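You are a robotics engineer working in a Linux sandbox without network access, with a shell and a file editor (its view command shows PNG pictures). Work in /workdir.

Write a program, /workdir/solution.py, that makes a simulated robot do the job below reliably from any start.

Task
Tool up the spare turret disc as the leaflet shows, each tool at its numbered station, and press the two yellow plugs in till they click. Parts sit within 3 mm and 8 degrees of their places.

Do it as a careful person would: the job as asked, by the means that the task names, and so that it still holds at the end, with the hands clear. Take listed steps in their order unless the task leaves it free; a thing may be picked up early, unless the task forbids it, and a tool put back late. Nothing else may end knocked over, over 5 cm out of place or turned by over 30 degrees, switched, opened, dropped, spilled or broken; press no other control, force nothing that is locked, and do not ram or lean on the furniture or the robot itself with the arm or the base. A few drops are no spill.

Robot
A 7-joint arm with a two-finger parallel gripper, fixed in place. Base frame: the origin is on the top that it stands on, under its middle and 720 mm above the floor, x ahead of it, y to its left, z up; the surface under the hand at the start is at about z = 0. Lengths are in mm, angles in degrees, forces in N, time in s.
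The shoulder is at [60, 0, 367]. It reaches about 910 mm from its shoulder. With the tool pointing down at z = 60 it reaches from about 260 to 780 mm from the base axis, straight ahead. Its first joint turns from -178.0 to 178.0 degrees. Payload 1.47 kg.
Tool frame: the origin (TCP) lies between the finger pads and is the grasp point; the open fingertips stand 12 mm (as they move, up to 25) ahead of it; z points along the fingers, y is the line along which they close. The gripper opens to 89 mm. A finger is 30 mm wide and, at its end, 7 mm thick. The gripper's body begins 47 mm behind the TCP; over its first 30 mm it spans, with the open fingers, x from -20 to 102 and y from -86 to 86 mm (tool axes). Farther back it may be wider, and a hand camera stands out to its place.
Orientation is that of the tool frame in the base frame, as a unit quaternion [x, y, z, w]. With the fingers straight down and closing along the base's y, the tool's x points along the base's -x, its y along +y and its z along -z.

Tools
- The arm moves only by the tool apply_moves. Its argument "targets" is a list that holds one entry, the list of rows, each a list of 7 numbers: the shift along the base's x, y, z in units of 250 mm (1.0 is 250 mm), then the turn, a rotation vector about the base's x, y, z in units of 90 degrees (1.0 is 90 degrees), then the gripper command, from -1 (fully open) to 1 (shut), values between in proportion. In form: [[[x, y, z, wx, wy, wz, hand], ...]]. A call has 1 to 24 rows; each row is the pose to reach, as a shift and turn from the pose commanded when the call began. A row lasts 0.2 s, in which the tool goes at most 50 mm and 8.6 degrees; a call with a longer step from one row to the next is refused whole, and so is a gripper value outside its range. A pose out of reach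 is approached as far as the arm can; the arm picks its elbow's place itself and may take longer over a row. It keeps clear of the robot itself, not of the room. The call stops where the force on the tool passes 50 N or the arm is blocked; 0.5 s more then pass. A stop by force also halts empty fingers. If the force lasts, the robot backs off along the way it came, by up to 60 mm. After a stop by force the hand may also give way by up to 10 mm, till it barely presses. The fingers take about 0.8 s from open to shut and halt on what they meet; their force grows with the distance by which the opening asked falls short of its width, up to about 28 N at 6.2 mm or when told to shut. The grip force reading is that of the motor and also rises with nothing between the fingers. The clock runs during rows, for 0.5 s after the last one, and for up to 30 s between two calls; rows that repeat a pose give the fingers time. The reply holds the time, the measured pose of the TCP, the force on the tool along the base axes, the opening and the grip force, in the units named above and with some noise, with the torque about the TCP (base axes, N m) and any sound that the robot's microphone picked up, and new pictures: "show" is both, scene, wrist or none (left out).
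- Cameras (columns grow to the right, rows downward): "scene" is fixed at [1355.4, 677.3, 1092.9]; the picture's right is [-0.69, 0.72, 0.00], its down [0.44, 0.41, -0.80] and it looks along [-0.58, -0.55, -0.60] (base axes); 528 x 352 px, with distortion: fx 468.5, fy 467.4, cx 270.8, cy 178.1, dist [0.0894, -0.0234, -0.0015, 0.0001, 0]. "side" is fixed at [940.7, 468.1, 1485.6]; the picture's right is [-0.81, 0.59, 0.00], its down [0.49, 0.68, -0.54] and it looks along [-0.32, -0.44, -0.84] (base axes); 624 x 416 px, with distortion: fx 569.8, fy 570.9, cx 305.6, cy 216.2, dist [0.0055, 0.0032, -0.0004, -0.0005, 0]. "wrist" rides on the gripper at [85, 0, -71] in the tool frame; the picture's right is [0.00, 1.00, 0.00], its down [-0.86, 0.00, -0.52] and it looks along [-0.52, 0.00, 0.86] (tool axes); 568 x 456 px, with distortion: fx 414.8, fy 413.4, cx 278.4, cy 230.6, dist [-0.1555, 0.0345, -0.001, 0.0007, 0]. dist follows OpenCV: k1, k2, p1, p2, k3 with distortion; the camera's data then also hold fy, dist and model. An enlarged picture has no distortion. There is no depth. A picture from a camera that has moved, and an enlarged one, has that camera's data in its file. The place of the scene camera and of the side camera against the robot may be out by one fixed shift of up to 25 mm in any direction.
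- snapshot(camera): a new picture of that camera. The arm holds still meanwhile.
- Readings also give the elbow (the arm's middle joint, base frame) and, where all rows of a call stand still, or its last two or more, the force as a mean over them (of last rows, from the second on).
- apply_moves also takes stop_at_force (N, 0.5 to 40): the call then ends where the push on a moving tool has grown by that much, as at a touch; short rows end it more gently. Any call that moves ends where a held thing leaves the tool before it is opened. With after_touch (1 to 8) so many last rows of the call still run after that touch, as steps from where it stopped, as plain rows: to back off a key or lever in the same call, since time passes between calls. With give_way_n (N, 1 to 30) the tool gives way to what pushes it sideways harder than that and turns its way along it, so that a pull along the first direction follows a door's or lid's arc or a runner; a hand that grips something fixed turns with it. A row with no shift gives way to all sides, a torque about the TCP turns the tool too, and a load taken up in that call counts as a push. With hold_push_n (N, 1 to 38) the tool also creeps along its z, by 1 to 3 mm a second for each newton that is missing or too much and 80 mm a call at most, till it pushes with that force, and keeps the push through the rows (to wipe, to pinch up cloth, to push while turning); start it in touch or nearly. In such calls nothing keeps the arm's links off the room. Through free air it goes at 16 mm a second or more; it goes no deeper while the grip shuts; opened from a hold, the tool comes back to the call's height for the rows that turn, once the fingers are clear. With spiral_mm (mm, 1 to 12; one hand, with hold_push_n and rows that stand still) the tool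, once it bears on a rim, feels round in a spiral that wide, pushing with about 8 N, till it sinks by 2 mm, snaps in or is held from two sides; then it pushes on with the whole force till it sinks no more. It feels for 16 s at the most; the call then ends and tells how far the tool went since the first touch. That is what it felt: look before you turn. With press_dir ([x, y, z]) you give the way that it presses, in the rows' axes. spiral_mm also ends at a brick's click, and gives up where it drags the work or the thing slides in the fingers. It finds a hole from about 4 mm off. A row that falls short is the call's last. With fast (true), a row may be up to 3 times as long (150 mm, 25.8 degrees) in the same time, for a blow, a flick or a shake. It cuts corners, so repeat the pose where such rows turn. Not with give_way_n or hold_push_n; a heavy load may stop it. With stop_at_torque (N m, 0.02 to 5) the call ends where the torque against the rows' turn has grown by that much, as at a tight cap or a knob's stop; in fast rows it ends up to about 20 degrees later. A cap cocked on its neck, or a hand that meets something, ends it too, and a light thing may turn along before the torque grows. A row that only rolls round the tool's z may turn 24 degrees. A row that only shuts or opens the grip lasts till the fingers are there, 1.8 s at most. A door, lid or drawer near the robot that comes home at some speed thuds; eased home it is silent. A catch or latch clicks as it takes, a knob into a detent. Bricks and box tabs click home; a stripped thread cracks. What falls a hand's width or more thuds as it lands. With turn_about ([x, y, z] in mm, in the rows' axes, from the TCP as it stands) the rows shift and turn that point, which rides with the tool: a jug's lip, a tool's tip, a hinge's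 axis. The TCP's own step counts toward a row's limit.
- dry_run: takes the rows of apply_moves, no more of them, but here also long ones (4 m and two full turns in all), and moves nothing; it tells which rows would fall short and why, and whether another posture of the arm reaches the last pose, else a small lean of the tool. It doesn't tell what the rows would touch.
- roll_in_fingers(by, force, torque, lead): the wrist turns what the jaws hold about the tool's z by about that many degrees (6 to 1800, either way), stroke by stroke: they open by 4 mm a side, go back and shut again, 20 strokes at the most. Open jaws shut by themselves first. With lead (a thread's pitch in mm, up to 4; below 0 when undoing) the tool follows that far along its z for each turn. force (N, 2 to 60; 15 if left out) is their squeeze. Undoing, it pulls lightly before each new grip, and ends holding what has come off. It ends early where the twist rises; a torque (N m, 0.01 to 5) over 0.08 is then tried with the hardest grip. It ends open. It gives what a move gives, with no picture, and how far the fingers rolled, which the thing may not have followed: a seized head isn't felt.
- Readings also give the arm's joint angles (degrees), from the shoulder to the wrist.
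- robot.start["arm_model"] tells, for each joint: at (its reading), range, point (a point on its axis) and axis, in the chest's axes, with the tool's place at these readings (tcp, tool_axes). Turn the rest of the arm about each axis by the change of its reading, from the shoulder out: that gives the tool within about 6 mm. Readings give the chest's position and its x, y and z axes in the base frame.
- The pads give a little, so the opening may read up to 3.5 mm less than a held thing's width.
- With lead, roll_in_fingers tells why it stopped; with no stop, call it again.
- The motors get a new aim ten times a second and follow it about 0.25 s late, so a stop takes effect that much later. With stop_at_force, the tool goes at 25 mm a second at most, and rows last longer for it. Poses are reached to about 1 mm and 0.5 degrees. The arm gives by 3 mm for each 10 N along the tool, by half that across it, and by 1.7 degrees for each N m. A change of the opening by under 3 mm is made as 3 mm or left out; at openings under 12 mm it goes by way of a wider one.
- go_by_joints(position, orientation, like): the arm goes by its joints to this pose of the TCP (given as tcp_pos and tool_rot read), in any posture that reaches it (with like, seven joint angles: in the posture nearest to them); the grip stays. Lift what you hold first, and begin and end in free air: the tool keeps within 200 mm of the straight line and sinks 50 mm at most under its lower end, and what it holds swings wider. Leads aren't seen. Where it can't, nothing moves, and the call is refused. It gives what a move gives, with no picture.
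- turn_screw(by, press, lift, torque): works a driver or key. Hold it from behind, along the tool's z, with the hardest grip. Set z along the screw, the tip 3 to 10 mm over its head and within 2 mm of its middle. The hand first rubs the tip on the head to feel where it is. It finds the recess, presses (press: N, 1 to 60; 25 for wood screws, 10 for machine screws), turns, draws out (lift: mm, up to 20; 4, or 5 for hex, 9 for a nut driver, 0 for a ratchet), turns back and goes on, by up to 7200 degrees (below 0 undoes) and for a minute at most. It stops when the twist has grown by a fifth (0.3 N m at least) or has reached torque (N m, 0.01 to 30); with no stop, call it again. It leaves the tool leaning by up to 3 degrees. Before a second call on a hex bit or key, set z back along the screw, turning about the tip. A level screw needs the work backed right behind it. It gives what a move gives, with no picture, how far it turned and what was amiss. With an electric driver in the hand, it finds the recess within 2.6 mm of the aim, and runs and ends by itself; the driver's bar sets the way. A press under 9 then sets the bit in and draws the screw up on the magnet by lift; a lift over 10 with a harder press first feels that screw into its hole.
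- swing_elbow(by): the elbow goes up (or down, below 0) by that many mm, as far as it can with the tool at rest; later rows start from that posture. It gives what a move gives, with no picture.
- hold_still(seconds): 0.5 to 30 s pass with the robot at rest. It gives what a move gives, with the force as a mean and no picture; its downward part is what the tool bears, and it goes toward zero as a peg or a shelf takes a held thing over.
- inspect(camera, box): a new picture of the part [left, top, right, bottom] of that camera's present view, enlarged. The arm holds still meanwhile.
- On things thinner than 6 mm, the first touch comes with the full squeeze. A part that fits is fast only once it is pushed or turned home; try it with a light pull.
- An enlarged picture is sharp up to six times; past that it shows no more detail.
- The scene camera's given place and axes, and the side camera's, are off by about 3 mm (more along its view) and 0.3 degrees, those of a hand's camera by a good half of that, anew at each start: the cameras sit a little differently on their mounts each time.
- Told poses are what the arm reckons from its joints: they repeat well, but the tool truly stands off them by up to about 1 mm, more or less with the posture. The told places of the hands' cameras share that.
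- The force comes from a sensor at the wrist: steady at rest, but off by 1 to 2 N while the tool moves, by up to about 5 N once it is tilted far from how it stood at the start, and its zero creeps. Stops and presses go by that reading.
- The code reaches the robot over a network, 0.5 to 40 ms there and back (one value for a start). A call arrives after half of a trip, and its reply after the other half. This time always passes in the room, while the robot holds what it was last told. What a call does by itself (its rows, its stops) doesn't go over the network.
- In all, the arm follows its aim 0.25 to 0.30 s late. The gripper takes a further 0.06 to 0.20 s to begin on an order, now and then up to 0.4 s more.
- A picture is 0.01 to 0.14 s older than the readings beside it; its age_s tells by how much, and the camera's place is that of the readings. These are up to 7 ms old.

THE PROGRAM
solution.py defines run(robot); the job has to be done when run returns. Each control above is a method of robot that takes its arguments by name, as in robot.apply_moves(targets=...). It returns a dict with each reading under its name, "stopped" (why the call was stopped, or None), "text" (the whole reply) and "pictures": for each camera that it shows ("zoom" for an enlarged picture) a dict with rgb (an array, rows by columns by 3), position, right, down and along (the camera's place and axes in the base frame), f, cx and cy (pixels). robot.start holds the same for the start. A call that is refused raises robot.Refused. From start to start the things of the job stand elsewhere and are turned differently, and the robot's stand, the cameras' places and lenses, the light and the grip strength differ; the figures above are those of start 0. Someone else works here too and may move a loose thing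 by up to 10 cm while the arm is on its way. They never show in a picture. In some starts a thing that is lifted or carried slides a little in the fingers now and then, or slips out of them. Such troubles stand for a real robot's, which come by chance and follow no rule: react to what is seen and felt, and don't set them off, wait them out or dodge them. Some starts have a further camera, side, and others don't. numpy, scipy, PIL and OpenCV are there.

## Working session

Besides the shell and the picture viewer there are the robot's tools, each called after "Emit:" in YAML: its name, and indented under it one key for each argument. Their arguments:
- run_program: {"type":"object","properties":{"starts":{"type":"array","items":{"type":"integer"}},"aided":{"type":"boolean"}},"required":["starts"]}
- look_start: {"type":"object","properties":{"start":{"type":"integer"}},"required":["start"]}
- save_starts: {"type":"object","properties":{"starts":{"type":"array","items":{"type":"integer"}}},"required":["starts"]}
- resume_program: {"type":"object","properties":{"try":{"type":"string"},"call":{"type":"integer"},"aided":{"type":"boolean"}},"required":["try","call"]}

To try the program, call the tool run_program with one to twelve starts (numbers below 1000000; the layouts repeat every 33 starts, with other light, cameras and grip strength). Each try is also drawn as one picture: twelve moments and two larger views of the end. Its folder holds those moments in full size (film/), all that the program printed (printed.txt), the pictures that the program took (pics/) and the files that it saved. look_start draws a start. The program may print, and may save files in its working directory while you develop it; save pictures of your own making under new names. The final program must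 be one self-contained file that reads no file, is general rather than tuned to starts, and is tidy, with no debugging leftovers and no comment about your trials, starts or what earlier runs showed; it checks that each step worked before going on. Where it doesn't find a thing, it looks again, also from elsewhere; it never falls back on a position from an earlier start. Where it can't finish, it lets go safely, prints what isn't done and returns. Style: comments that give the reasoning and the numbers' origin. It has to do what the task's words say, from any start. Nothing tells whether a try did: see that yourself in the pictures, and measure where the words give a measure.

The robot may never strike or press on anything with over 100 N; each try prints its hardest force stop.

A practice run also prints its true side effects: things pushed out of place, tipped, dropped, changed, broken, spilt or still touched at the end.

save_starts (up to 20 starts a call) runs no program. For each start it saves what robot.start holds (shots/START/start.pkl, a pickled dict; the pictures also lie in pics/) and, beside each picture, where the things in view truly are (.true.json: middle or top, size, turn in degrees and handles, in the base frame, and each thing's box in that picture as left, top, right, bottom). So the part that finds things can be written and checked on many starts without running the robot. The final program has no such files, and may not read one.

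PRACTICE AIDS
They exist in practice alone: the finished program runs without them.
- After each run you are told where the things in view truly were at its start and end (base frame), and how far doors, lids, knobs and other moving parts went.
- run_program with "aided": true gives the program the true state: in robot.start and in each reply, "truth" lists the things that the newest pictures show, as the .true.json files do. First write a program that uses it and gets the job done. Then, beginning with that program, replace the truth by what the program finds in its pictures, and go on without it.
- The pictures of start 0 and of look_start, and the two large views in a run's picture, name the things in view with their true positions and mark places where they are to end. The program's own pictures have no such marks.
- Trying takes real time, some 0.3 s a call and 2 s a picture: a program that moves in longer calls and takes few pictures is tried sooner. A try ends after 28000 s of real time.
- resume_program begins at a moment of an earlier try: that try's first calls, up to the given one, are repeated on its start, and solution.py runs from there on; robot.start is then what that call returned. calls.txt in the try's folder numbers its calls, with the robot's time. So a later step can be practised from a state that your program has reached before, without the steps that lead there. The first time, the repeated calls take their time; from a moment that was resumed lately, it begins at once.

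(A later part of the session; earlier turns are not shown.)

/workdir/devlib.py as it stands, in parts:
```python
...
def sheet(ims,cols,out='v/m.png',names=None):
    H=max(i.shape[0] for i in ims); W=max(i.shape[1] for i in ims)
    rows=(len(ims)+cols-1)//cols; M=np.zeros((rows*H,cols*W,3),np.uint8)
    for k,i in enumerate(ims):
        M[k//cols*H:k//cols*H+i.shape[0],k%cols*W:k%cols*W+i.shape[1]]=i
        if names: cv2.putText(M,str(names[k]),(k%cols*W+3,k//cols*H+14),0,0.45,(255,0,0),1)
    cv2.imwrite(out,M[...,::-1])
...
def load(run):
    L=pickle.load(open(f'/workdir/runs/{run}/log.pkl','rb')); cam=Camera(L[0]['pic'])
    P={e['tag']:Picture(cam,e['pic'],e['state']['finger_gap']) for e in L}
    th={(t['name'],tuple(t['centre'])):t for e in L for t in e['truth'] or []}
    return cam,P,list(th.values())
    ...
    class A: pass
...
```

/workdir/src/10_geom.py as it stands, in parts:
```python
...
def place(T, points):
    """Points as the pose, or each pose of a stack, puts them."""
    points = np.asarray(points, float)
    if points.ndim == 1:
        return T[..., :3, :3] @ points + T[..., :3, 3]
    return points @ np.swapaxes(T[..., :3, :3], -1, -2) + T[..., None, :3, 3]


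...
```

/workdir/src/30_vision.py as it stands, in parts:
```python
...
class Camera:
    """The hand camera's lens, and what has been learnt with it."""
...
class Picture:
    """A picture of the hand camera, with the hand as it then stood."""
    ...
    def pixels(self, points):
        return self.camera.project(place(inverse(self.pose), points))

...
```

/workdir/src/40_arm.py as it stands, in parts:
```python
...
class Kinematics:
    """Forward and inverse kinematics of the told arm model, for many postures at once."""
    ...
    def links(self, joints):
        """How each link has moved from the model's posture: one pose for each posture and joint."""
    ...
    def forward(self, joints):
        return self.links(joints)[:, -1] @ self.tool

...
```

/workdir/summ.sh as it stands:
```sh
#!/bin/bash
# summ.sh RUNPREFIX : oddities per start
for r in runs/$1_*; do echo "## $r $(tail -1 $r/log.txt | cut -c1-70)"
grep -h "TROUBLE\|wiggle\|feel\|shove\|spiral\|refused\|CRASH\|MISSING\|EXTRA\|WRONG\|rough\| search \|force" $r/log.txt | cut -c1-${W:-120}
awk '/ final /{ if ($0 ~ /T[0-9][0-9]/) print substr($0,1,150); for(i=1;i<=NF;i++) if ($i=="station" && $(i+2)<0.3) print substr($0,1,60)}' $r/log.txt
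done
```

Emit:
run_program:
  starts: [115,59,97,98,99,133,134,135]
  aided: true

```text
start 115: the program ran to its end; ended at 738 s after 478 calls; force stops 0; side effects: none; picture: runs/042_start115/film.png
truly, at the start (base frame, mm): round tool holder middle [380.0, -455.0, 32.0], turned -171.0 degrees; brass reducing sleeve middle [209.0, -141.0, 19.0], turned -117.0 degrees; spot drill middle [-93.0, -286.0, 45.0], turned 180.0 degrees; round tool holder middle [396.0, -88.0, 32.0], turned -139.0 degrees; brass reducing sleeve middle [-98.0, -482.0, 19.0], turned -19.0 degrees; twist drill middle [19.0, -286.0, 66.0], turned 180.0 degrees; round tool holder middle [549.0, -104.0, 32.0], turned -157.0 degrees; brass reducing sleeve middle [-33.0, -353.0, 19.0], turned -168.0 degrees; countersink middle [13.0, -465.0, 44.0], turned -111.0 degrees; round tool holder middle [714.0, -268.0, 32.0], turned 159.0 degrees; brass reducing sleeve middle [-185.0, -374.0, 19.0], turned -52.0 degrees; thread tap middle [-37.0, -286.0, 56.0], turned 180.0 degrees; square turning holder middle [463.0, -464.0, 33.0], turned 156.0 degrees; square turning holder middle [364.0, -6.0, 33.0], turned 84.0 degrees; yellow blanking plug middle [518.0, -290.0, 39.0], turned 180.0 degrees; yellow blanking plug middle [584.0, -290.0, 39.0], turned 180.0 degrees
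truly, at the end (base frame, mm): round tool holder middle [290.0, -280.0, 52.0], turned -178.0 degrees; brass reducing sleeve middle [290.0, -280.0, 77.0], turned -75.0 degrees; spot drill middle [200.0, -189.0, 96.0], turned -125.0 degrees; round tool holder middle [110.0, -280.0, 52.0], turned 42.0 degrees; brass reducing sleeve middle [200.0, -370.0, 77.0], turned 18.0 degrees; twist drill middle [111.0, -280.0, 117.0], turned -159.0 degrees; round tool holder middle [200.0, -370.0, 52.0], turned 123.0 degrees; brass reducing sleeve middle [111.0, -280.0, 77.0], turned -138.0 degrees; countersink middle [200.0, -370.0, 100.0], turned -97.0 degrees; round tool holder middle [200.0, -190.0, 52.0], turned -164.0 degrees; brass reducing sleeve middle [200.0, -189.0, 77.0], turned 12.0 degrees; thread tap middle [290.0, -280.0, 107.0], turned -86.0 degrees; square turning holder middle [274.0, -354.0, 53.0], turned -45.0 degrees; square turning holder middle [126.0, -206.0, 53.0], turned 135.0 degrees; yellow blanking plug middle [136.0, -344.0, 53.0], turned 138.0 degrees; yellow blanking plug middle [264.0, -216.0, 53.0], turned 169.0 degrees
The disc is tooled up.

start 59: the program ran to its end; ended at 868 s after 564 calls; force stops 0; side effects: none; picture: runs/042_start59/film.png
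truly, at the start (base frame, mm): round tool holder middle [520.0, -7.0, 32.0], turned -137.0 degrees; brass reducing sleeve middle [302.0, -25.0, 19.0], turned -64.0 degrees; spot drill middle [57.0, -236.0, 45.0], turned 180.0 degrees; round tool holder middle [683.0, -96.0, 32.0], turned 138.0 degrees; brass reducing sleeve middle [264.0, -412.0, 19.0], turned -25.0 degrees; twist drill middle [169.0, -236.0, 66.0], turned 180.0 degrees; round tool holder middle [543.0, -438.0, 32.0], turned -161.0 degrees; brass reducing sleeve middle [146.0, -332.0, 19.0], turned 121.0 degrees; countersink middle [137.0, -424.0, 44.0], turned -41.0 degrees; round tool holder middle [693.0, -376.0, 32.0], turned 6.0 degrees; thread tap middle [113.0, -236.0, 56.0], turned 180.0 degrees; square turning holder middle [527.0, -331.0, 33.0], turned -27.0 degrees; square turning holder middle [805.0, -75.0, 18.0], turned -38.0 degrees; yellow blanking plug middle [668.0, -240.0, 39.0], turned 180.0 degrees; yellow blanking plug middle [734.0, -240.0, 39.0], turned 180.0 degrees
truly, at the end (base frame, mm): round tool holder middle [260.0, -230.0, 52.0], turned -96.0 degrees; brass reducing sleeve middle [350.0, -320.0, 77.0], turned -110.0 degrees; spot drill middle [350.0, -141.0, 96.0], turned -95.0 degrees; round tool holder middle [350.0, -320.0, 52.0], turned -170.0 degrees; brass reducing sleeve middle [261.0, -230.0, 77.0], turned -2.0 degrees; twist drill middle [261.0, -230.0, 117.0], turned -163.0 degrees; round tool holder middle [350.0, -140.0, 52.0], turned -143.0 degrees; brass reducing sleeve middle [440.0, -231.0, 77.0], turned 163.0 degrees; countersink middle [350.0, -320.0, 100.0], turned -5.0 degrees; round tool holder middle [440.0, -230.0, 52.0], turned -3.0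 degrees; brass reducing sleeve middle [350.0, -141.0, 77.0], turned 163.0 degrees; thread tap middle [440.0, -231.0, 107.0], turned -75.0 degrees; square turning holder middle [424.0, -304.0, 53.0], turned -45.0 degrees; square turning holder middle [276.0, -156.0, 53.0], turned 135.0 degrees; yellow blanking plug middle [286.0, -294.0, 53.0], turned 159.0 degrees; yellow blanking plug middle [414.0, -167.0, 53.0], turned 176.0 degrees
round holder at station 1: the round holder slipped out of the fingers
round holder at station 7: the hand met something on its way down to the round holder
thread tap at station 7: the hand can't get at the thread tap
The disc is tooled up.

start 97: the program ran to its end; ended at 708 s after 450 calls; force stops 0; side effects: none; picture: runs/042_start97/film.png
truly, at the start (base frame, mm): round tool holder middle [545.0, -232.0, 37.0], turned -136.0 degrees; brass reducing sleeve middle [-35.0, -204.0, 19.0], turned 157.0 degrees; spot drill middle [107.0, -286.0, 45.0], turned 180.0 degrees; round tool holder middle [444.0, -78.0, 32.0], turned -65.0 degrees; brass reducing sleeve middle [-19.0, -294.0, 19.0], turned 167.0 degrees; twist drill middle [219.0, -286.0, 66.0], turned 180.0 degrees; round tool holder middle [775.0, -144.0, 32.0], turned 41.0 degrees; brass reducing sleeve middle [54.0, -453.0, 19.0], turned -71.0 degrees; countersink middle [149.0, -408.0, 44.0], turned -165.0 degrees; round tool holder middle [590.0, -401.0, 32.0], turned -74.0 degrees; brass reducing sleeve middle [183.0, -505.0, 19.0], turned 128.0 degrees; thread tap middle [163.0, -286.0, 56.0], turned 180.0 degrees; square turning holder middle [586.0, -35.0, 33.0], turned -49.0 degrees; square turning holder middle [730.0,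 -457.0, 33.0], turned -154.0 degrees; yellow blanking plug middle [718.0, -290.0, 39.0], turned 180.0 degrees; yellow blanking plug middle [784.0, -290.0, 39.0], turned 180.0 degrees
truly, at the end (base frame, mm): round tool holder middle [400.0, -190.0, 52.0], turned -173.0 degrees; brass reducing sleeve middle [310.0, -281.0, 77.0], turned -127.0 degrees; spot drill middle [399.0, -190.0, 96.0], turned -155.0 degrees; round tool holder middle [400.0, -370.0, 52.0], turned -81.0 degrees; brass reducing sleeve middle [399.0, -370.0, 77.0], turned -139.0 degrees; twist drill middle [310.0, -281.0, 117.0], turned -164.0 degrees; round tool holder middle [490.0, -280.0, 52.0], turned -63.0 degrees; brass reducing sleeve middle [490.0, -280.0, 77.0], turned -6.0 degrees; countersink middle [399.0, -370.0, 100.0], turned -135.0 degrees; round tool holder middle [310.0, -280.0, 52.0], turned -39.0 degrees; brass reducing sleeve middle [399.0, -190.0, 77.0], turned 171.0 degrees; thread tap middle [490.0, -280.0, 107.0], turned -168.0 degrees; square turning holder middle [474.0, -355.0, 53.0], turned -45.0 degrees; square turning holder middle [325.0, -206.0, 53.0], turned 136.0 degrees; yellow blanking plug middle [336.0, -344.0, 53.0], turned 153.0 degrees; yellow blanking plug middle [464.0, -217.0, 53.0], turned 170.0 degrees
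round holder at station 7: the fingers did not get hold of the round holder
The disc is tooled up.

start 98: the program ran to its end; ended at 816 s after 509 calls; force stops 0; side effects: none; picture: runs/042_start98/film.png
truly, at the start (base frame, mm): round tool holder middle [612.0, -444.0, 32.0], turned -29.0 degrees; brass reducing sleeve middle [274.0, -90.0, 19.0], turned -173.0 degrees; spot drill middle [7.0, -286.0, 45.0], turned 180.0 degrees; round tool holder middle [658.0, -134.0, 32.0], turned -156.0 degrees; twist drill middle [119.0, -286.0, 66.0], turned 180.0 degrees; round tool holder middle [339.0, -107.0, 32.0], turned -8.0 degrees; brass reducing sleeve middle [52.0, -360.0, 19.0], turned 67.0 degrees; countersink middle [19.0, -413.0, 44.0], turned -38.0 degrees; round tool holder middle [797.0, -396.0, 32.0], turned -45.0 degrees; brass reducing sleeve middle [-49.0, -214.0, 25.0], turned 180.0 degrees; thread tap middle [63.0, -286.0, 56.0], turned 180.0 degrees; square turning holder middle [486.0, -305.0, 39.0], turned -90.0 degrees; square turning holder middle [432.0, -117.0, 18.0], turned -166.0 degrees; yellow blanking plug middle [618.0, -290.0, 39.0], turned 180.0 degrees; yellow blanking plug middle [684.0, -290.0, 39.0], turned 180.0 degrees; leaflet middle [401.0, -599.0, 133.0], turned -179.0 degrees
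truly, at the end (base frame, mm): round tool holder middle [300.0, -190.0, 52.0], turned 0.0 degrees; brass reducing sleeve middle [300.0, -371.0, 77.0], turned 157.0 degrees; spot drill middle [300.0, -190.0, 96.0], turned -108.0 degrees; round tool holder middle [300.0, -370.0, 52.0], turned -135.0 degrees; brass reducing sleeve middle [300.0, -190.0, 77.0], turned 119.0 degrees; twist drill middle [210.0, -280.0, 117.0], turned -162.0 degrees; round tool holder middle [390.0, -280.0, 52.0], turned -18.0 degrees; brass reducing sleeve middle [210.0, -280.0, 77.0], turned 135.0 degrees; countersink middle [300.0, -370.0, 100.0], turned -1.0 degrees; round tool holder middle [210.0, -280.0, 52.0], turned 30.0 degrees; brass reducing sleeve middle [390.0, -281.0, 77.0], turned -138.0 degrees; thread tap middle [390.0, -281.0, 107.0], turned 176.0 degrees; square turning holder middle [226.0, -206.0, 53.0], turned 135.0 degrees; square turning holder middle [374.0, -355.0, 53.0], turned -46.0 degrees; yellow blanking plug middle [236.0, -344.0, 53.0], turned 149.0 degrees; yellow blanking plug middle [364.0, -217.0, 53.0], turned 173.0 degrees
round holder at station 7: the fingers did not get hold of the round holder
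sleeve at station 3: the sleeve slipped out of the fingers
The disc is tooled up.

start 99: the program ran to its end; ended at 878 s after 574 calls; force stops 0; side effects: none; picture: runs/042_start99/film.png
truly, at the start (base frame, mm): round tool holder middle [432.0, -191.0, 35.0], turned -13.0 degrees; brass reducing sleeve middle [294.0, -125.0, 19.0], turned 72.0 degrees; spot drill middle [7.0, -286.0, 45.0], turned 180.0 degrees; round tool holder middle [432.0, -53.0, 32.0], turned 12.0 degrees; brass reducing sleeve middle [-109.0, -479.0, 19.0], turned 75.0 degrees; twist drill middle [119.0, -286.0, 66.0], turned 180.0 degrees; round tool holder middle [754.0, -137.0, 32.0], turned 8.0 degrees; brass reducing sleeve middle [-154.0, -392.0, 19.0], turned -99.0 degrees; countersink middle [12.0, -401.0, 44.0], turned 73.0 degrees; round tool holder middle [397.0, -495.0, 32.0], turned -135.0 degrees; brass reducing sleeve middle [235.0, -453.0, 19.0], turned 148.0 degrees; thread tap middle [63.0, -286.0, 56.0], turned 180.0 degrees; square turning holder middle [676.0, -399.0, 33.0], turned -19.0 degrees; square turning holder middle [567.0, -336.0, 33.0], turned 87.0 degrees; yellow blanking plug middle [618.0, -290.0, 39.0], turned 180.0 degrees; yellow blanking plug middle [684.0, -290.0, 39.0], turned 180.0 degrees
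truly, at the end (base frame, mm): round tool holder middle [390.0, -280.0, 52.0], turned -89.0 degrees; brass reducing sleeve middle [300.0, -370.0, 77.0], turned 97.0 degrees; spot drill middle [300.0, -190.0, 96.0], turned -107.0 degrees; round tool holder middle [300.0, -370.0, 52.0], turned -5.0 degrees; brass reducing sleeve middle [300.0, -190.0, 77.0], turned 135.0 degrees; twist drill middle [210.0, -280.0, 117.0], turned -157.0 degrees; round tool holder middle [210.0, -280.0, 52.0], turned -118.0 degrees; brass reducing sleeve middle [210.0, -281.0, 77.0], turned -39.0 degrees; countersink middle [300.0, -370.0, 100.0], turned 116.0 degrees; round tool holder middle [300.0, -190.0, 52.0], turned -115.0 degrees; brass reducing sleeve middle [390.0, -280.0, 77.0], turned 164.0 degrees; thread tap middle [390.0, -281.0, 107.0], turned 154.0 degrees; square turning holder middle [226.0, -206.0, 53.0], turned 135.0 degrees; square turning holder middle [374.0, -355.0, 53.0], turned -45.0 degrees; yellow blanking plug middle [363.0, -216.0, 53.0], turned 175.0 degrees; yellow blanking plug middle [236.0, -344.0, 53.0], turned 149.0 degrees
thread tap at station 7: the thread tap slipped out of the fingers
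thread tap at station 7: the hand met something on its way down to the twist drill
The disc is tooled up.

start 133: the program ran to its end; ended at 648 s after 422 calls; force stops 0; side effects: none; picture: runs/042_start133/film.png
truly, at the start (base frame, mm): round tool holder middle [324.0, -60.0, 32.0], turned 57.0 degrees; brass reducing sleeve middle [-33.0, -346.0, 19.0], turned 132.0 degrees; spot drill middle [7.0, -236.0, 45.0], turned 180.0 degrees; round tool holder middle [523.0, 14.0, 32.0], turned -162.0 degrees; brass reducing sleeve middle [121.0, -311.0, 19.0], turned -4.0 degrees; twist drill middle [119.0, -236.0, 66.0], turned 180.0 degrees; round tool holder middle [405.0, -35.0, 32.0], turned -30.0 degrees; brass reducing sleeve middle [7.0, -164.0, 25.0], turned 180.0 degrees; countersink middle [81.0, -439.0, 44.0], turned 170.0 degrees; round tool holder middle [727.0, 38.0, 32.0], turned -83.0 degrees; brass reducing sleeve middle [-116.0, -168.0, 19.0], turned 136.0 degrees; thread tap middle [63.0, -236.0, 56.0], turned 180.0 degrees; square turning holder middle [542.0, -99.0, 33.0], turned -157.0 degrees; square turning holder middle [506.0, -446.0, 33.0], turned 169.0 degrees; yellow blanking plug middle [618.0, -240.0, 39.0], turned 180.0 degrees; yellow blanking plug middle [684.0, -240.0, 39.0], turned 180.0 degrees
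truly, at the end (base frame, mm): round tool holder middle [210.0, -230.0, 52.0], turned 45.0 degrees; brass reducing sleeve middle [389.0, -231.0, 77.0], turned -160.0 degrees; spot drill middle [299.0, -140.0, 96.0], turned -88.0 degrees; round tool holder middle [300.0, -140.0, 52.0], turned 164.0 degrees; brass reducing sleeve middle [300.0, -320.0, 77.0], turned 14.0 degrees; twist drill middle [210.0, -230.0, 117.0], turned -163.0 degrees; round tool holder middle [300.0, -320.0, 52.0], turned -59.0 degrees; brass reducing sleeve middle [210.0, -230.0, 77.0], turned -140.0 degrees; countersink middle [300.0, -319.0, 100.0], turned -162.0 degrees; round tool holder middle [390.0, -230.0, 52.0], turned -140.0 degrees; brass reducing sleeve middle [299.0, -140.0, 77.0], turned -175.0 degrees; thread tap middle [389.0, -231.0, 107.0], turned -75.0 degrees; square turning holder middle [374.0, -305.0, 53.0], turned -45.0 degrees; square turning holder middle [226.0, -156.0, 53.0], turned 135.0 degrees; yellow blanking plug middle [236.0, -294.0, 53.0], turned 136.0 degrees; yellow blanking plug middle [364.0, -167.0, 53.0], turned 170.0 degrees
The disc is tooled up.

start 134: the program ran to its end; ended at 782 s after 490 calls; force stops 0; side effects: none; picture: runs/042_start134/film.png
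truly, at the start (base frame, mm): round tool holder middle [553.0, -141.0, 32.0], turned -27.0 degrees; brass reducing sleeve middle [310.0, -94.0, 19.0], turned -138.0 degrees; spot drill middle [-43.0, -286.0, 45.0], turned 180.0 degrees; round tool holder middle [247.0, -131.0, 32.0], turned -147.0 degrees; brass reducing sleeve middle [144.0, -429.0, 19.0], turned 73.0 degrees; twist drill middle [69.0, -286.0, 66.0], turned 180.0 degrees; round tool holder middle [647.0, -384.0, 32.0], turned -4.0 degrees; brass reducing sleeve middle [-43.0, -214.0, 25.0], turned 180.0 degrees; countersink middle [43.0, -398.0, 44.0], turned 41.0 degrees; round tool holder middle [634.0, -210.0, 38.0], turned 180.0 degrees; brass reducing sleeve middle [47.0, -451.0, 19.0], turned 44.0 degrees; thread tap middle [13.0, -286.0, 56.0], turned 180.0 degrees; square turning holder middle [410.0, -104.0, 35.0], turned -49.0 degrees; square turning holder middle [453.0, -381.0, 18.0], turned 22.0 degrees; yellow blanking plug middle [568.0, -290.0, 39.0], turned 180.0 degrees; yellow blanking plug middle [634.0, -290.0, 39.0], turned 180.0 degrees
truly, at the end (base frame, mm): round tool holder middle [250.0, -370.0, 52.0], turned 8.0 degrees; brass reducing sleeve middle [249.0, -190.0, 77.0], turned -136.0 degrees; spot drill middle [249.0, -190.0, 96.0], turned -92.0 degrees; round tool holder middle [160.0, -280.0, 52.0], turned -136.0 degrees; brass reducing sleeve middle [250.0, -370.0, 77.0], turned 88.0 degrees; twist drill middle [160.0, -280.0, 117.0], turned -170.0 degrees; round tool holder middle [250.0, -190.0, 52.0], turned -65.0 degrees; brass reducing sleeve middle [340.0, -281.0, 77.0], turned -104.0 degrees; countersink middle [250.0, -370.0, 100.0], turned 72.0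 degrees; round tool holder middle [340.0, -280.0, 52.0], turned 136.0 degrees; brass reducing sleeve middle [160.0, -280.0, 77.0], turned 61.0 degrees; thread tap middle [340.0, -280.0, 107.0], turned -87.0 degrees; square turning holder middle [324.0, -355.0, 53.0], turned -48.0 degrees; square turning holder middle [176.0, -206.0, 53.0], turned 135.0 degrees; yellow blanking plug middle [186.0, -344.0, 53.0], turned 141.0 degrees; yellow blanking plug middle [314.0, -217.0, 53.0], turned 167.0 degrees
square holder at station 2: the square holder slipped out of the fingers
The disc is tooled up.

start 135: the program ran to its end; ended at 789 s after 498 calls; force stops 0; side effects: none; picture: runs/042_start135/film.png
truly, at the start (base frame, mm): round tool holder middle [463.0, -406.0, 32.0], turned 103.0 degrees; brass reducing sleeve middle [-139.0, -377.0, 19.0], turned 30.0 degrees; spot drill middle [-93.0, -286.0, 45.0], turned 180.0 degrees; round tool holder middle [358.0, -448.0, 32.0], turned 156.0 degrees; brass reducing sleeve middle [36.0, -353.0, 19.0], turned -119.0 degrees; twist drill middle [19.0, -286.0, 66.0], turned 180.0 degrees; round tool holder middle [450.0, -67.0, 32.0], turned -163.0 degrees; brass reducing sleeve middle [-253.0, -224.0, 19.0], turned -162.0 degrees; countersink middle [-115.0, -452.0, 44.0], turned -107.0 degrees; round tool holder middle [284.0, -99.0, 32.0], turned -156.0 degrees; brass reducing sleeve middle [-149.0, -214.0, 25.0], turned 180.0 degrees; thread tap middle [-37.0, -286.0, 56.0], turned 180.0 degrees; square turning holder middle [635.0, -110.0, 33.0], turned -23.0 degrees; square turning holder middle [227.0, -124.0, 33.0], turned -90.0 degrees; yellow blanking plug middle [518.0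, -290.0, 39.0], turned 180.0 degrees; yellow blanking plug middle [584.0, -290.0, 39.0], turned 180.0 degrees
truly, at the end (base frame, mm): round tool holder middle [200.0, -370.0, 52.0], turned 55.0 degrees; brass reducing sleeve middle [200.0, -369.0, 77.0], turned 76.0 degrees; spot drill middle [200.0, -190.0, 96.0], turned -122.0 degrees; round tool holder middle [110.0, -280.0, 52.0], turned 132.0 degrees; brass reducing sleeve middle [110.0, -280.0, 77.0], turned -78.0 degrees; twist drill middle [110.0, -279.0, 117.0], turned -153.0 degrees; round tool holder middle [200.0, -190.0, 52.0], turned -132.0 degrees; brass reducing sleeve middle [200.0, -190.0, 77.0], turned -84.0 degrees; countersink middle [200.0, -369.0, 100.0], turned -67.0 degrees; round tool holder middle [290.0, -280.0, 52.0], turned -137.0 degrees; brass reducing sleeve middle [289.0, -280.0, 77.0], turned -92.0 degrees; thread tap middle [289.0, -280.0, 107.0], turned -89.0 degrees; square turning holder middle [126.0, -206.0, 53.0], turned 134.0 degrees; square turning holder middle [274.0, -354.0, 53.0], turned -45.0 degrees; yellow blanking plug middle [136.0, -344.0, 53.0], turned 136.0 degrees; yellow blanking plug middle [264.0, -216.0, 53.0], turned 170.0 degrees
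The disc is tooled up.
```

```bash
cd /workdir && grep -h "disc z\|pressed" runs/042_start{115,59}/log.txt | tr '\n' ' '; echo; W=150 ./summ.sh 042 | grep -v "wiggle\|spiral\|rough" | head -70
```

```text
 31   37.7 disc z -2.88  68  133.5 pressed -0.68 1 104  188.0 pressed -0.38 1  31   37.4 disc z 0.79  55  111.1 pressed -0.05 1  82  147.6 pressed -0.05 1 
## runs/042_start115 478  738.1 end: real 974.01 cpu 108.04 MB 219
 59  120.3 feel 1.98 True
 60  122.0 feel -2.43 True
## runs/042_start133 422  648.5 end: real 848.16 cpu 98.01 MB 217
## runs/042_start134 490  781.7 end: real 1008.11 cpu 128.41 MB 234
106  194.4 TROUBLE the square holder slipped out of the fingers
## runs/042_start135 498  789.2 end: real 1016.39 cpu 123.33 MB 219
## runs/042_start59 564  867.9 end: real 1069.85 cpu 121.37 MB 218
 31   37.4     survey EXTRA spot drill [-20.0 -212.7 7.9] T86 (571.23 0.56 0.56)
139  238.0 feel 4.31 False
140  240.1 feel -4.53 False
238  393.8 TROUBLE the round holder slipped out of the fingers
277  452.8 TROUBLE the hand met something on its way down to the round holder
324  528.2   .. hardest press of base, trunk or arm so far: 50 N stops so far: 1 stopped in row 7: the force on the tool changed by as much as was ask
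397  634.4   .. hardest press of base, trunk or arm so far: 50 N stops so far: 1 stopped in row 6: the force on the tool changed by as much as was ask
475  743.7   .. hardest press of base, trunk or arm so far: 50 N stops so far: 1 stopped in row 20: the force on the tool changed by as much as was as
511  791.4     close EXTRA thread tap [-20.5 -209.7 8.4] T88 (264.02 0.65 0.42)
511  791.4 shove None
511  791.4 TROUBLE the hand can't get at the thread tap
554  853.2   .. hardest press of base, trunk or arm so far: 50 N stops so far: 1 stopped in row 20: the force on the tool changed by as much as was as
## runs/042_start97 450  708.4 end: real 901.12 cpu 101.95 MB 219
191  328.0 TROUBLE the fingers did not get hold of the round holder
## runs/042_start98 509  816.1 end: real 1021.90 cpu 115.66 MB 217
193  339.9 TROUBLE the fingers did not get hold of the round holder
356  589.8 TROUBLE the sleeve slipped out of the fingers
## runs/042_start99 573  877.9 end: real 1101.95 cpu 127.15 MB 242
180  297.9     close MISSING round holder [754.0, -137.0, 32.0] T0
204  337.1 refused [-79 -38 0 124 -0 78 -0]
228  360.8 kept 38 search pics [60, 61, 62, 63, 64, 65, 66, 67, 68, 69, 70, 71]
420  659.5 TROUBLE the thread tap slipped out of the fingers
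450  692.0 kept 83 search pics [131, 132, 133, 134, 135, 136, 137, 138, 139, 140, 141, 142]
459  707.5 TROUBLE the hand met something on its way down to the twist drill
510  790.0 feel 5.06 False
511  792.4 feel -4.86 False
527  812.4 feel 5.05 False
528  814.7 feel -5.11 False
```

```bash
cd /workdir && grep -l "hardest press" runs/*/moves.txt; grep -n "hardest press" runs/042_start59/moves.txt | head -3 | cut -c1-330; n=$(grep -n "hardest press" runs/042_start59/moves.txt | head -1 | cut -d: -f1); sed -n "$((n-14)),$((n+3))p" runs/042_start59/moves.txt | cut -c1-260
```

```text
runs/042_start59/moves.txt
204:277  452.8 2 [-0.4 0.7 -66.2] [-0.0 -0.0 0.1] {'stop_at_force': 7} -> [513.1, -14.4, 45.0] [-0.7, -0.4, -0.3] 58.0 [-39 57 13 142 -41 -56 -27] the forearm leant on something, up to 52 N hardest press of base, trunk or arm so far: 50 N stops so far: 1 stopped in row 2: the arm was blocked (forearm on something outside); the c
205:278  454.3 5 [0.0 0.0 50.0] [0.0 0.0 0.0]  -> [512.6, -13.9, 94.5] [-0.7, -0.5, 0.0] 58.0 [-41 46 15 148 -42 -53 -22] the forearm leant on something, up to 5 N hardest press of base, trunk or arm so far: 50 N stops so far: 1
206:279  455.3 2 [0.0 0.0 28.5] [0.0 0.0 0.0]  -> [512.9, -14.7, 123.0] [-0.5, -0.2, 0.0] 88.8 [-43 40 16 150 -44 -50 -18] hardest press of base, trunk or arm so far: 50 N stops so far: 1
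257  421.6 4 [0.0 0.0 35.0] [0.0 -0.0 0.0]  -> [544.0, -439.9, 96.1] [-1.2, -0.1, -3.8] 39.6 [-42 53 -1 77 0 50 7]
258  422.5 2 [0.0 0.0 4.0] [0.0 -0.0 0.0]  -> [544.0, -439.7, 99.8] [-0.7, -0.1, -3.9] 39.6 [-42 52 -1 77 0 51 7]
259  425.1 10 [-191.2 298.1 45.3] [0.2 -0.3 18.9]  -> [352.4, -141.4, 145.7] [-0.6, 0.0, -3.4] 39.6 [-31 -5 6 159 1 26 3]
261  427.1 1 [0.9 -0.6 -25.7] [0.2 0.7 0.0] {'stop_at_force': 8} -> [353.7, -141.8, 119.9] [-0.7, 0.4, -4.0] 39.6 [-31 1 6 158 -0 22 5]
263  428.3 1 [-1.6 0.1 -4.9] [0.1 0.1 0.1] {'stop_at_force': 8} -> [351.6, -142.2, 115.3] [-0.8, -0.2, -3.6] 39.6 [-32 2 5 158 -1 20 5]
264  432.0 16 [0.0 0.0 -37.2] [0.0 0.0 0.0] {'stop_at_force': 8} -> [351.8, -141.6, 79.5] [-3.2, 3.0, 1.4] 39.6 [-31 10 4 158 -4 12 7]
265  433.6 1 [0.0 0.0 0.0] [0.0 0.0 0.0]  -> [351.7, -141.6, 79.5] [-0.7, 0.0, -0.5] 58.4 [-31 10 4 158 -4 12 7]
266  435.1 5 [0.0 0.0 75.0] [0.0 0.0 0.0]  -> [351.7, -141.6, 152.5] [-0.5, 0.0, -0.5] 58.4 [-31 -6 5 158 1 29 4]
268  436.4 1 [0.0 0.0 0.0] [0.0 0.0 0.0]  -> [351.8, -141.7, 152.4] [-0.5, 0.0, -0.4] 88.8 [-31 -6 5 158 1 29 4]
269  437.8 joints [2 19 0 123 0 39 -31] [1 19 1 122 -0 39 -31] [-0.4 0.8 -0.5] 
271  440.4 joints [-5 16 0 126 0 37 62] [-4 16 -1 126 1 38 62] [-0.4 -1.0 -0.1] 
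273  447.6 16 [-25.9 29.7 -38.0] [-20.8 -54.5 85.7]  -> [511.7, -10.8, 126.0] [-0.9, -0.2, -0.3] 58.0 [-42 39 17 152 -42 -51 -18]
274  448.6 2 [-0.1 -0.3 -15.4] [0.1 0.1 0.4]  -> [511.4, -10.0, 109.8] [-0.7, -0.7, -0.2] 58.0 [-42 43 16 150 -42 -52 -20]
276  449.8 1 [1.1 -3.7 -14.2] [-0.0 -0.0 0.1] {'stop_at_force': 7} -> [512.9, -14.4, 96.8] [-0.8, -0.3, -0.1] 58.0 [-42 46 16 148 -42 -53 -21]
277  452.8 2 [-0.4 0.7 -66.2] [-0.0 -0.0 0.1] {'stop_at_force': 7} -> [513.1, -14.4, 45.0] [-0.7, -0.4, -0.3] 58.0 [-39 57 13 142 -41 -56 -27] the forearm leant on something, up to 52 N hardest press of base, trunk or arm so far: 50 N stops so far: 1 stopped i
278  454.3 5 [0.0 0.0 50.0] [0.0 0.0 0.0]  -> [512.6, -13.9, 94.5] [-0.7, -0.5, 0.0] 58.0 [-41 46 15 148 -42 -53 -22] the forearm leant on something, up to 5 N hardest press of base, trunk or arm so far: 50 N stops so far: 1
279  455.3 2 [0.0 0.0 28.5] [0.0 0.0 0.0]  -> [512.9, -14.7, 123.0] [-0.5, -0.2, 0.0] 88.8 [-43 40 16 150 -44 -50 -18] hardest press of base, trunk or arm so far: 50 N stops so far: 1
280  457.9 10 [62.7 -326.7 2.7] [-0.3 -7.7 -62.4]  -> [575.8, -341.4, 125.3] [-1.1, -0.3, -0.5] 88.8 [-39 50 8 125 7 -55 -8] hardest press of base, trunk or arm so far: 50 N stops so far: 1
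```

```bash
cd /workdir && awk '$2>=436 && $2<=475' runs/042_start59/log.txt | cut -c1-200 | head -20; python3 - <<'E'
from devlib import *
K=Kinematics(pickle.load(open('shots/0/start.pkl','rb')))
print(K.zero); 
j=np.zeros((1,7)); L=K.links(j)[0]
for k in range(7): print(k+1,place(L[k],K.points[k]).round(1),(L[k][:3,:3]@K.axes[k]).round(2))
print(K.forward(j)[0].round(1))
j=np.array([[-39,57,13,142,-41,-56,-27.]]); L=K.links(j)[0]
for k in range(7): print(k+1,place(L[k],K.points[k]).round(1),(L[k][:3,:3]@K.axes[k]).round(2))
print(K.forward(j)[0].round(2))
E
ls runs/042_start59/film runs/042_start59/kept | tr '\n' ' ' | cut -c1-1500
```

```text
272  440.4 kept 45 close pics [71, 72]
272  440.4     close round holder [520  -7  32] e[1.5 0.7 -1.1] T179/180 dy0 (2742.16 0.83 0.69)
272  440.4 direct inf
272  440.4 by way of the table 2.15 4.82
272  440.4 grasp 40 [11.0 -0.0 34.4] lean 52.50 37.50 gap 58.00 58.00 short 0.00 [-60 68 32 144 -30 -47 -53] [2 52 0 92 1 73 1]
275  448.6 kept 46 hover pics [73]
275  448.6 hover [0.9 -2.6 0.0] 0.46 0.90 1254.53 round [520.0, -7.0, 32.0] y-137 T180
277  452.8   .. the forearm leant on something, up to 52 N hardest press of base, trunk or arm so far: 50 N stops so far: 1 stopped in row 2: the arm was blocked (forearm on something outside); the co
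277  452.8 TROUBLE the hand met something on its way down to the round holder
278  454.3   .. the forearm leant on something, up to 5 N hardest press of base, trunk or arm so far: 50 N stops so far: 1
278  454.3 ==== round holder at station 7
279  455.3   .. hardest press of base, trunk or arm so far: 50 N stops so far: 1
280  457.9   .. hardest press of base, trunk or arm so far: 50 N stops so far: 1
281  458.9   .. hardest press of base, trunk or arm so far: 50 N stops so far: 1
283  461.1   .. hardest press of base, trunk or arm so far: 50 N stops so far: 1
284  461.1 kept 47 close pics [74, 75]
284  461.1     close round holder [ 651 -396   20] e[1.7 -2.6 2.4] T92/90 dy0 (3066.37 0.83 0.48)
284  461.1 direct 2.51
284  461.1 grasp 40 [8.9 0.0 60.0] lean 47.14 45.00 gap 58.00 58.00 short 2.02 [-61 74 23 65 37 45 -113] [-14 49 -6 92 -19 79 -24]
285  465.1   .. hardest press of base, trunk or arm so far: 50 N stops so far: 1
[-66.85 -10.18   4.02 127.93   0.78  62.31 116.62]
1 [ 60.   -0.1 366.9] [0. 0. 1.]
2 [ 60.   -0.1 366.9] [ 0.  1. -0.]
3 [ 60.   -0.2 659.9] [ 0. -0.  1.]
4 [112.5  -0.1 660. ] [ 0.  1. -0.]
5 [  34.9   -0.1 1002.5] [ 0. -0.  1.]
6 [  34.9   -0.1 1002.5] [ 0.  1. -0.]
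7 [ -41.    -0.  1099.6] [0. 0. 1.]
[[  -1.    -0.     0.   -41.1]
 [   0.    -1.     0.    -0.1]
 [   0.     0.     1.  1249.4]
 [   0.     0.     0.     1. ]]
1 [ 60.   -0.1 366.9] [0. 0. 1.]
2 [ 60.   -0.1 366.9] [0.63 0.78 0.  ]
3 [ 250.9 -154.9  526.5] [ 0.65 -0.53  0.54]
4 [ 280.  -163.2  483.6] [0.52 0.83 0.19]
5 [285.9 -89.3 140.3] [-0.17  0.32 -0.93]
6 [285.9 -89.3 140.3] [-0.16  0.93  0.34]
7 [406.9 -66.6 135. ] [ 0.71  0.35 -0.61]
[[  0.54   0.45   0.71 513.27]
 [  0.29  -0.89   0.35 -14.23]
 [  0.79   0.02  -0.61  43.39]
 [  0.     0.     0.     1.  ]]
runs/042_start59/film: 00_0s.png 01_24s.png 02_87s.png 03_121s.png 04_153s.png 05_212s.png 06_266s.png 07_373s.png 08_461s.png 09_573s.png 10_789s.png 11_868s.png  runs/042_start59/kept: 001_survey.pkl 002_close.pkl 003_hover.pkl 004_held.pkl 005_held.pkl 006_after.pkl 007_close.pkl 008_hover.pkl 009_held.pkl 010_held.pkl 011_after.pkl 012_close.pkl 013_close.pkl 014_hover.pkl 015_held.pkl 016_close.pkl 017_hover.pkl 018_held.pkl 019_held.pkl 020_held.pkl 021_held.pkl 022_after.pkl 023_close.pkl 024_close.pkl 025_hover.pkl 026_held.pkl 027_close.pkl 028_hover.pkl 029_held.pkl 030_held.pkl 031_after.pkl 032_close.pkl 033_hover.pkl 034_held.pkl 035_held.pkl 036_after.pkl 037_close.pkl 038_hover.pkl 039_close.pkl 040_close.pkl 041_hover.pkl 042_held.pkl 043_held.pkl 044_after.pkl 045_close.pkl 046_hover.pkl 047_close.pkl 048_hover.pkl 049_held.pkl 050_held.pkl 051_after.pkl 052_close.pkl 053_close.pkl 054_hover.pkl 055_held.pkl 056_close.pkl 057_hover.pkl 058_held.pkl 059_held.pkl 060_after.pkl 061_close.pkl 062_close.pkl 063_hover.pkl 064_held.pkl 065_held.pkl 066_after.pkl 067_close.pkl 068_close.pkl 069_hover.pkl 070_held.pkl 071_held.pkl 072_after.pkl 073_close.pkl 074_close.pkl 075_hover.pkl 076_held.pkl 077_held.pkl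 078_after.pkl 079_close.pkl 080_close.pkl 081_hover.pkl 082_held.pkl 083_held.pkl 084_after.pkl 085_close.pkl 086_close.pkl 087_hover.pkl 088_held.pkl 089_held.pkl 090_after.pkl 091_close.pkl 092_hover.pkl 093_held.pkl 094_held.pkl 095_after.pkl 096_close.pkl 0
```

```bash
cd /workdir && ls shots | tr '\n' ' '; cat > t60.py <<'E'
from devlib import *
ims=[]
for s in sys.argv[1:]:
    st=pickle.load(open(f'shots/{s}/start.pkl','rb')); K=Kinematics(st); j=np.array([st['joint angles']]); L=K.links(j)[0]
    P=np.array([place(L[k],K.points[k]) for k in range(7)]); A=np.array([L[k][:3,:3]@K.axes[k] for k in range(7)])
    for name in('scene','side'):
        if name not in st['pictures']: continue
        sh=st['pictures'][name]; cam=Camera(sh); p=Picture(cam,sh,89); k=5
        im=cv2.resize(p.rgb,None,fx=k,fy=k,interpolation=cv2.INTER_CUBIC); px=lambda q:tuple(((p.pixels(q)+.5)*k).astype(int))
        for a,b in zip(P[:-1],P[1:]): cv2.line(im,px(a),px(b),(255,0,0),1)
        for i in(3,5):
            cv2.line(im,px(P[i]),px(P[i]+100*A[i]),(0,255,0),1); cv2.line(im,px(P[i]),px(P[i]-100*A[i]),(0,0,255),1)
        c=np.array(px(P[5]+(P[3]-P[5])*.3)); ims.append(cv2.getRectSubPix(im,(760,760),tuple(map(float,c))))
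sheet(ims,2)
E
python3 t60.py 0 3
```

```text
0 1 10 11 12 13 14 15 16 17 18 19 2 20 21 22 23 24 25 26 27 28 29 3 30 31 32 33 34 35 36 37 38 39 4 5 6 7 8 9 
```

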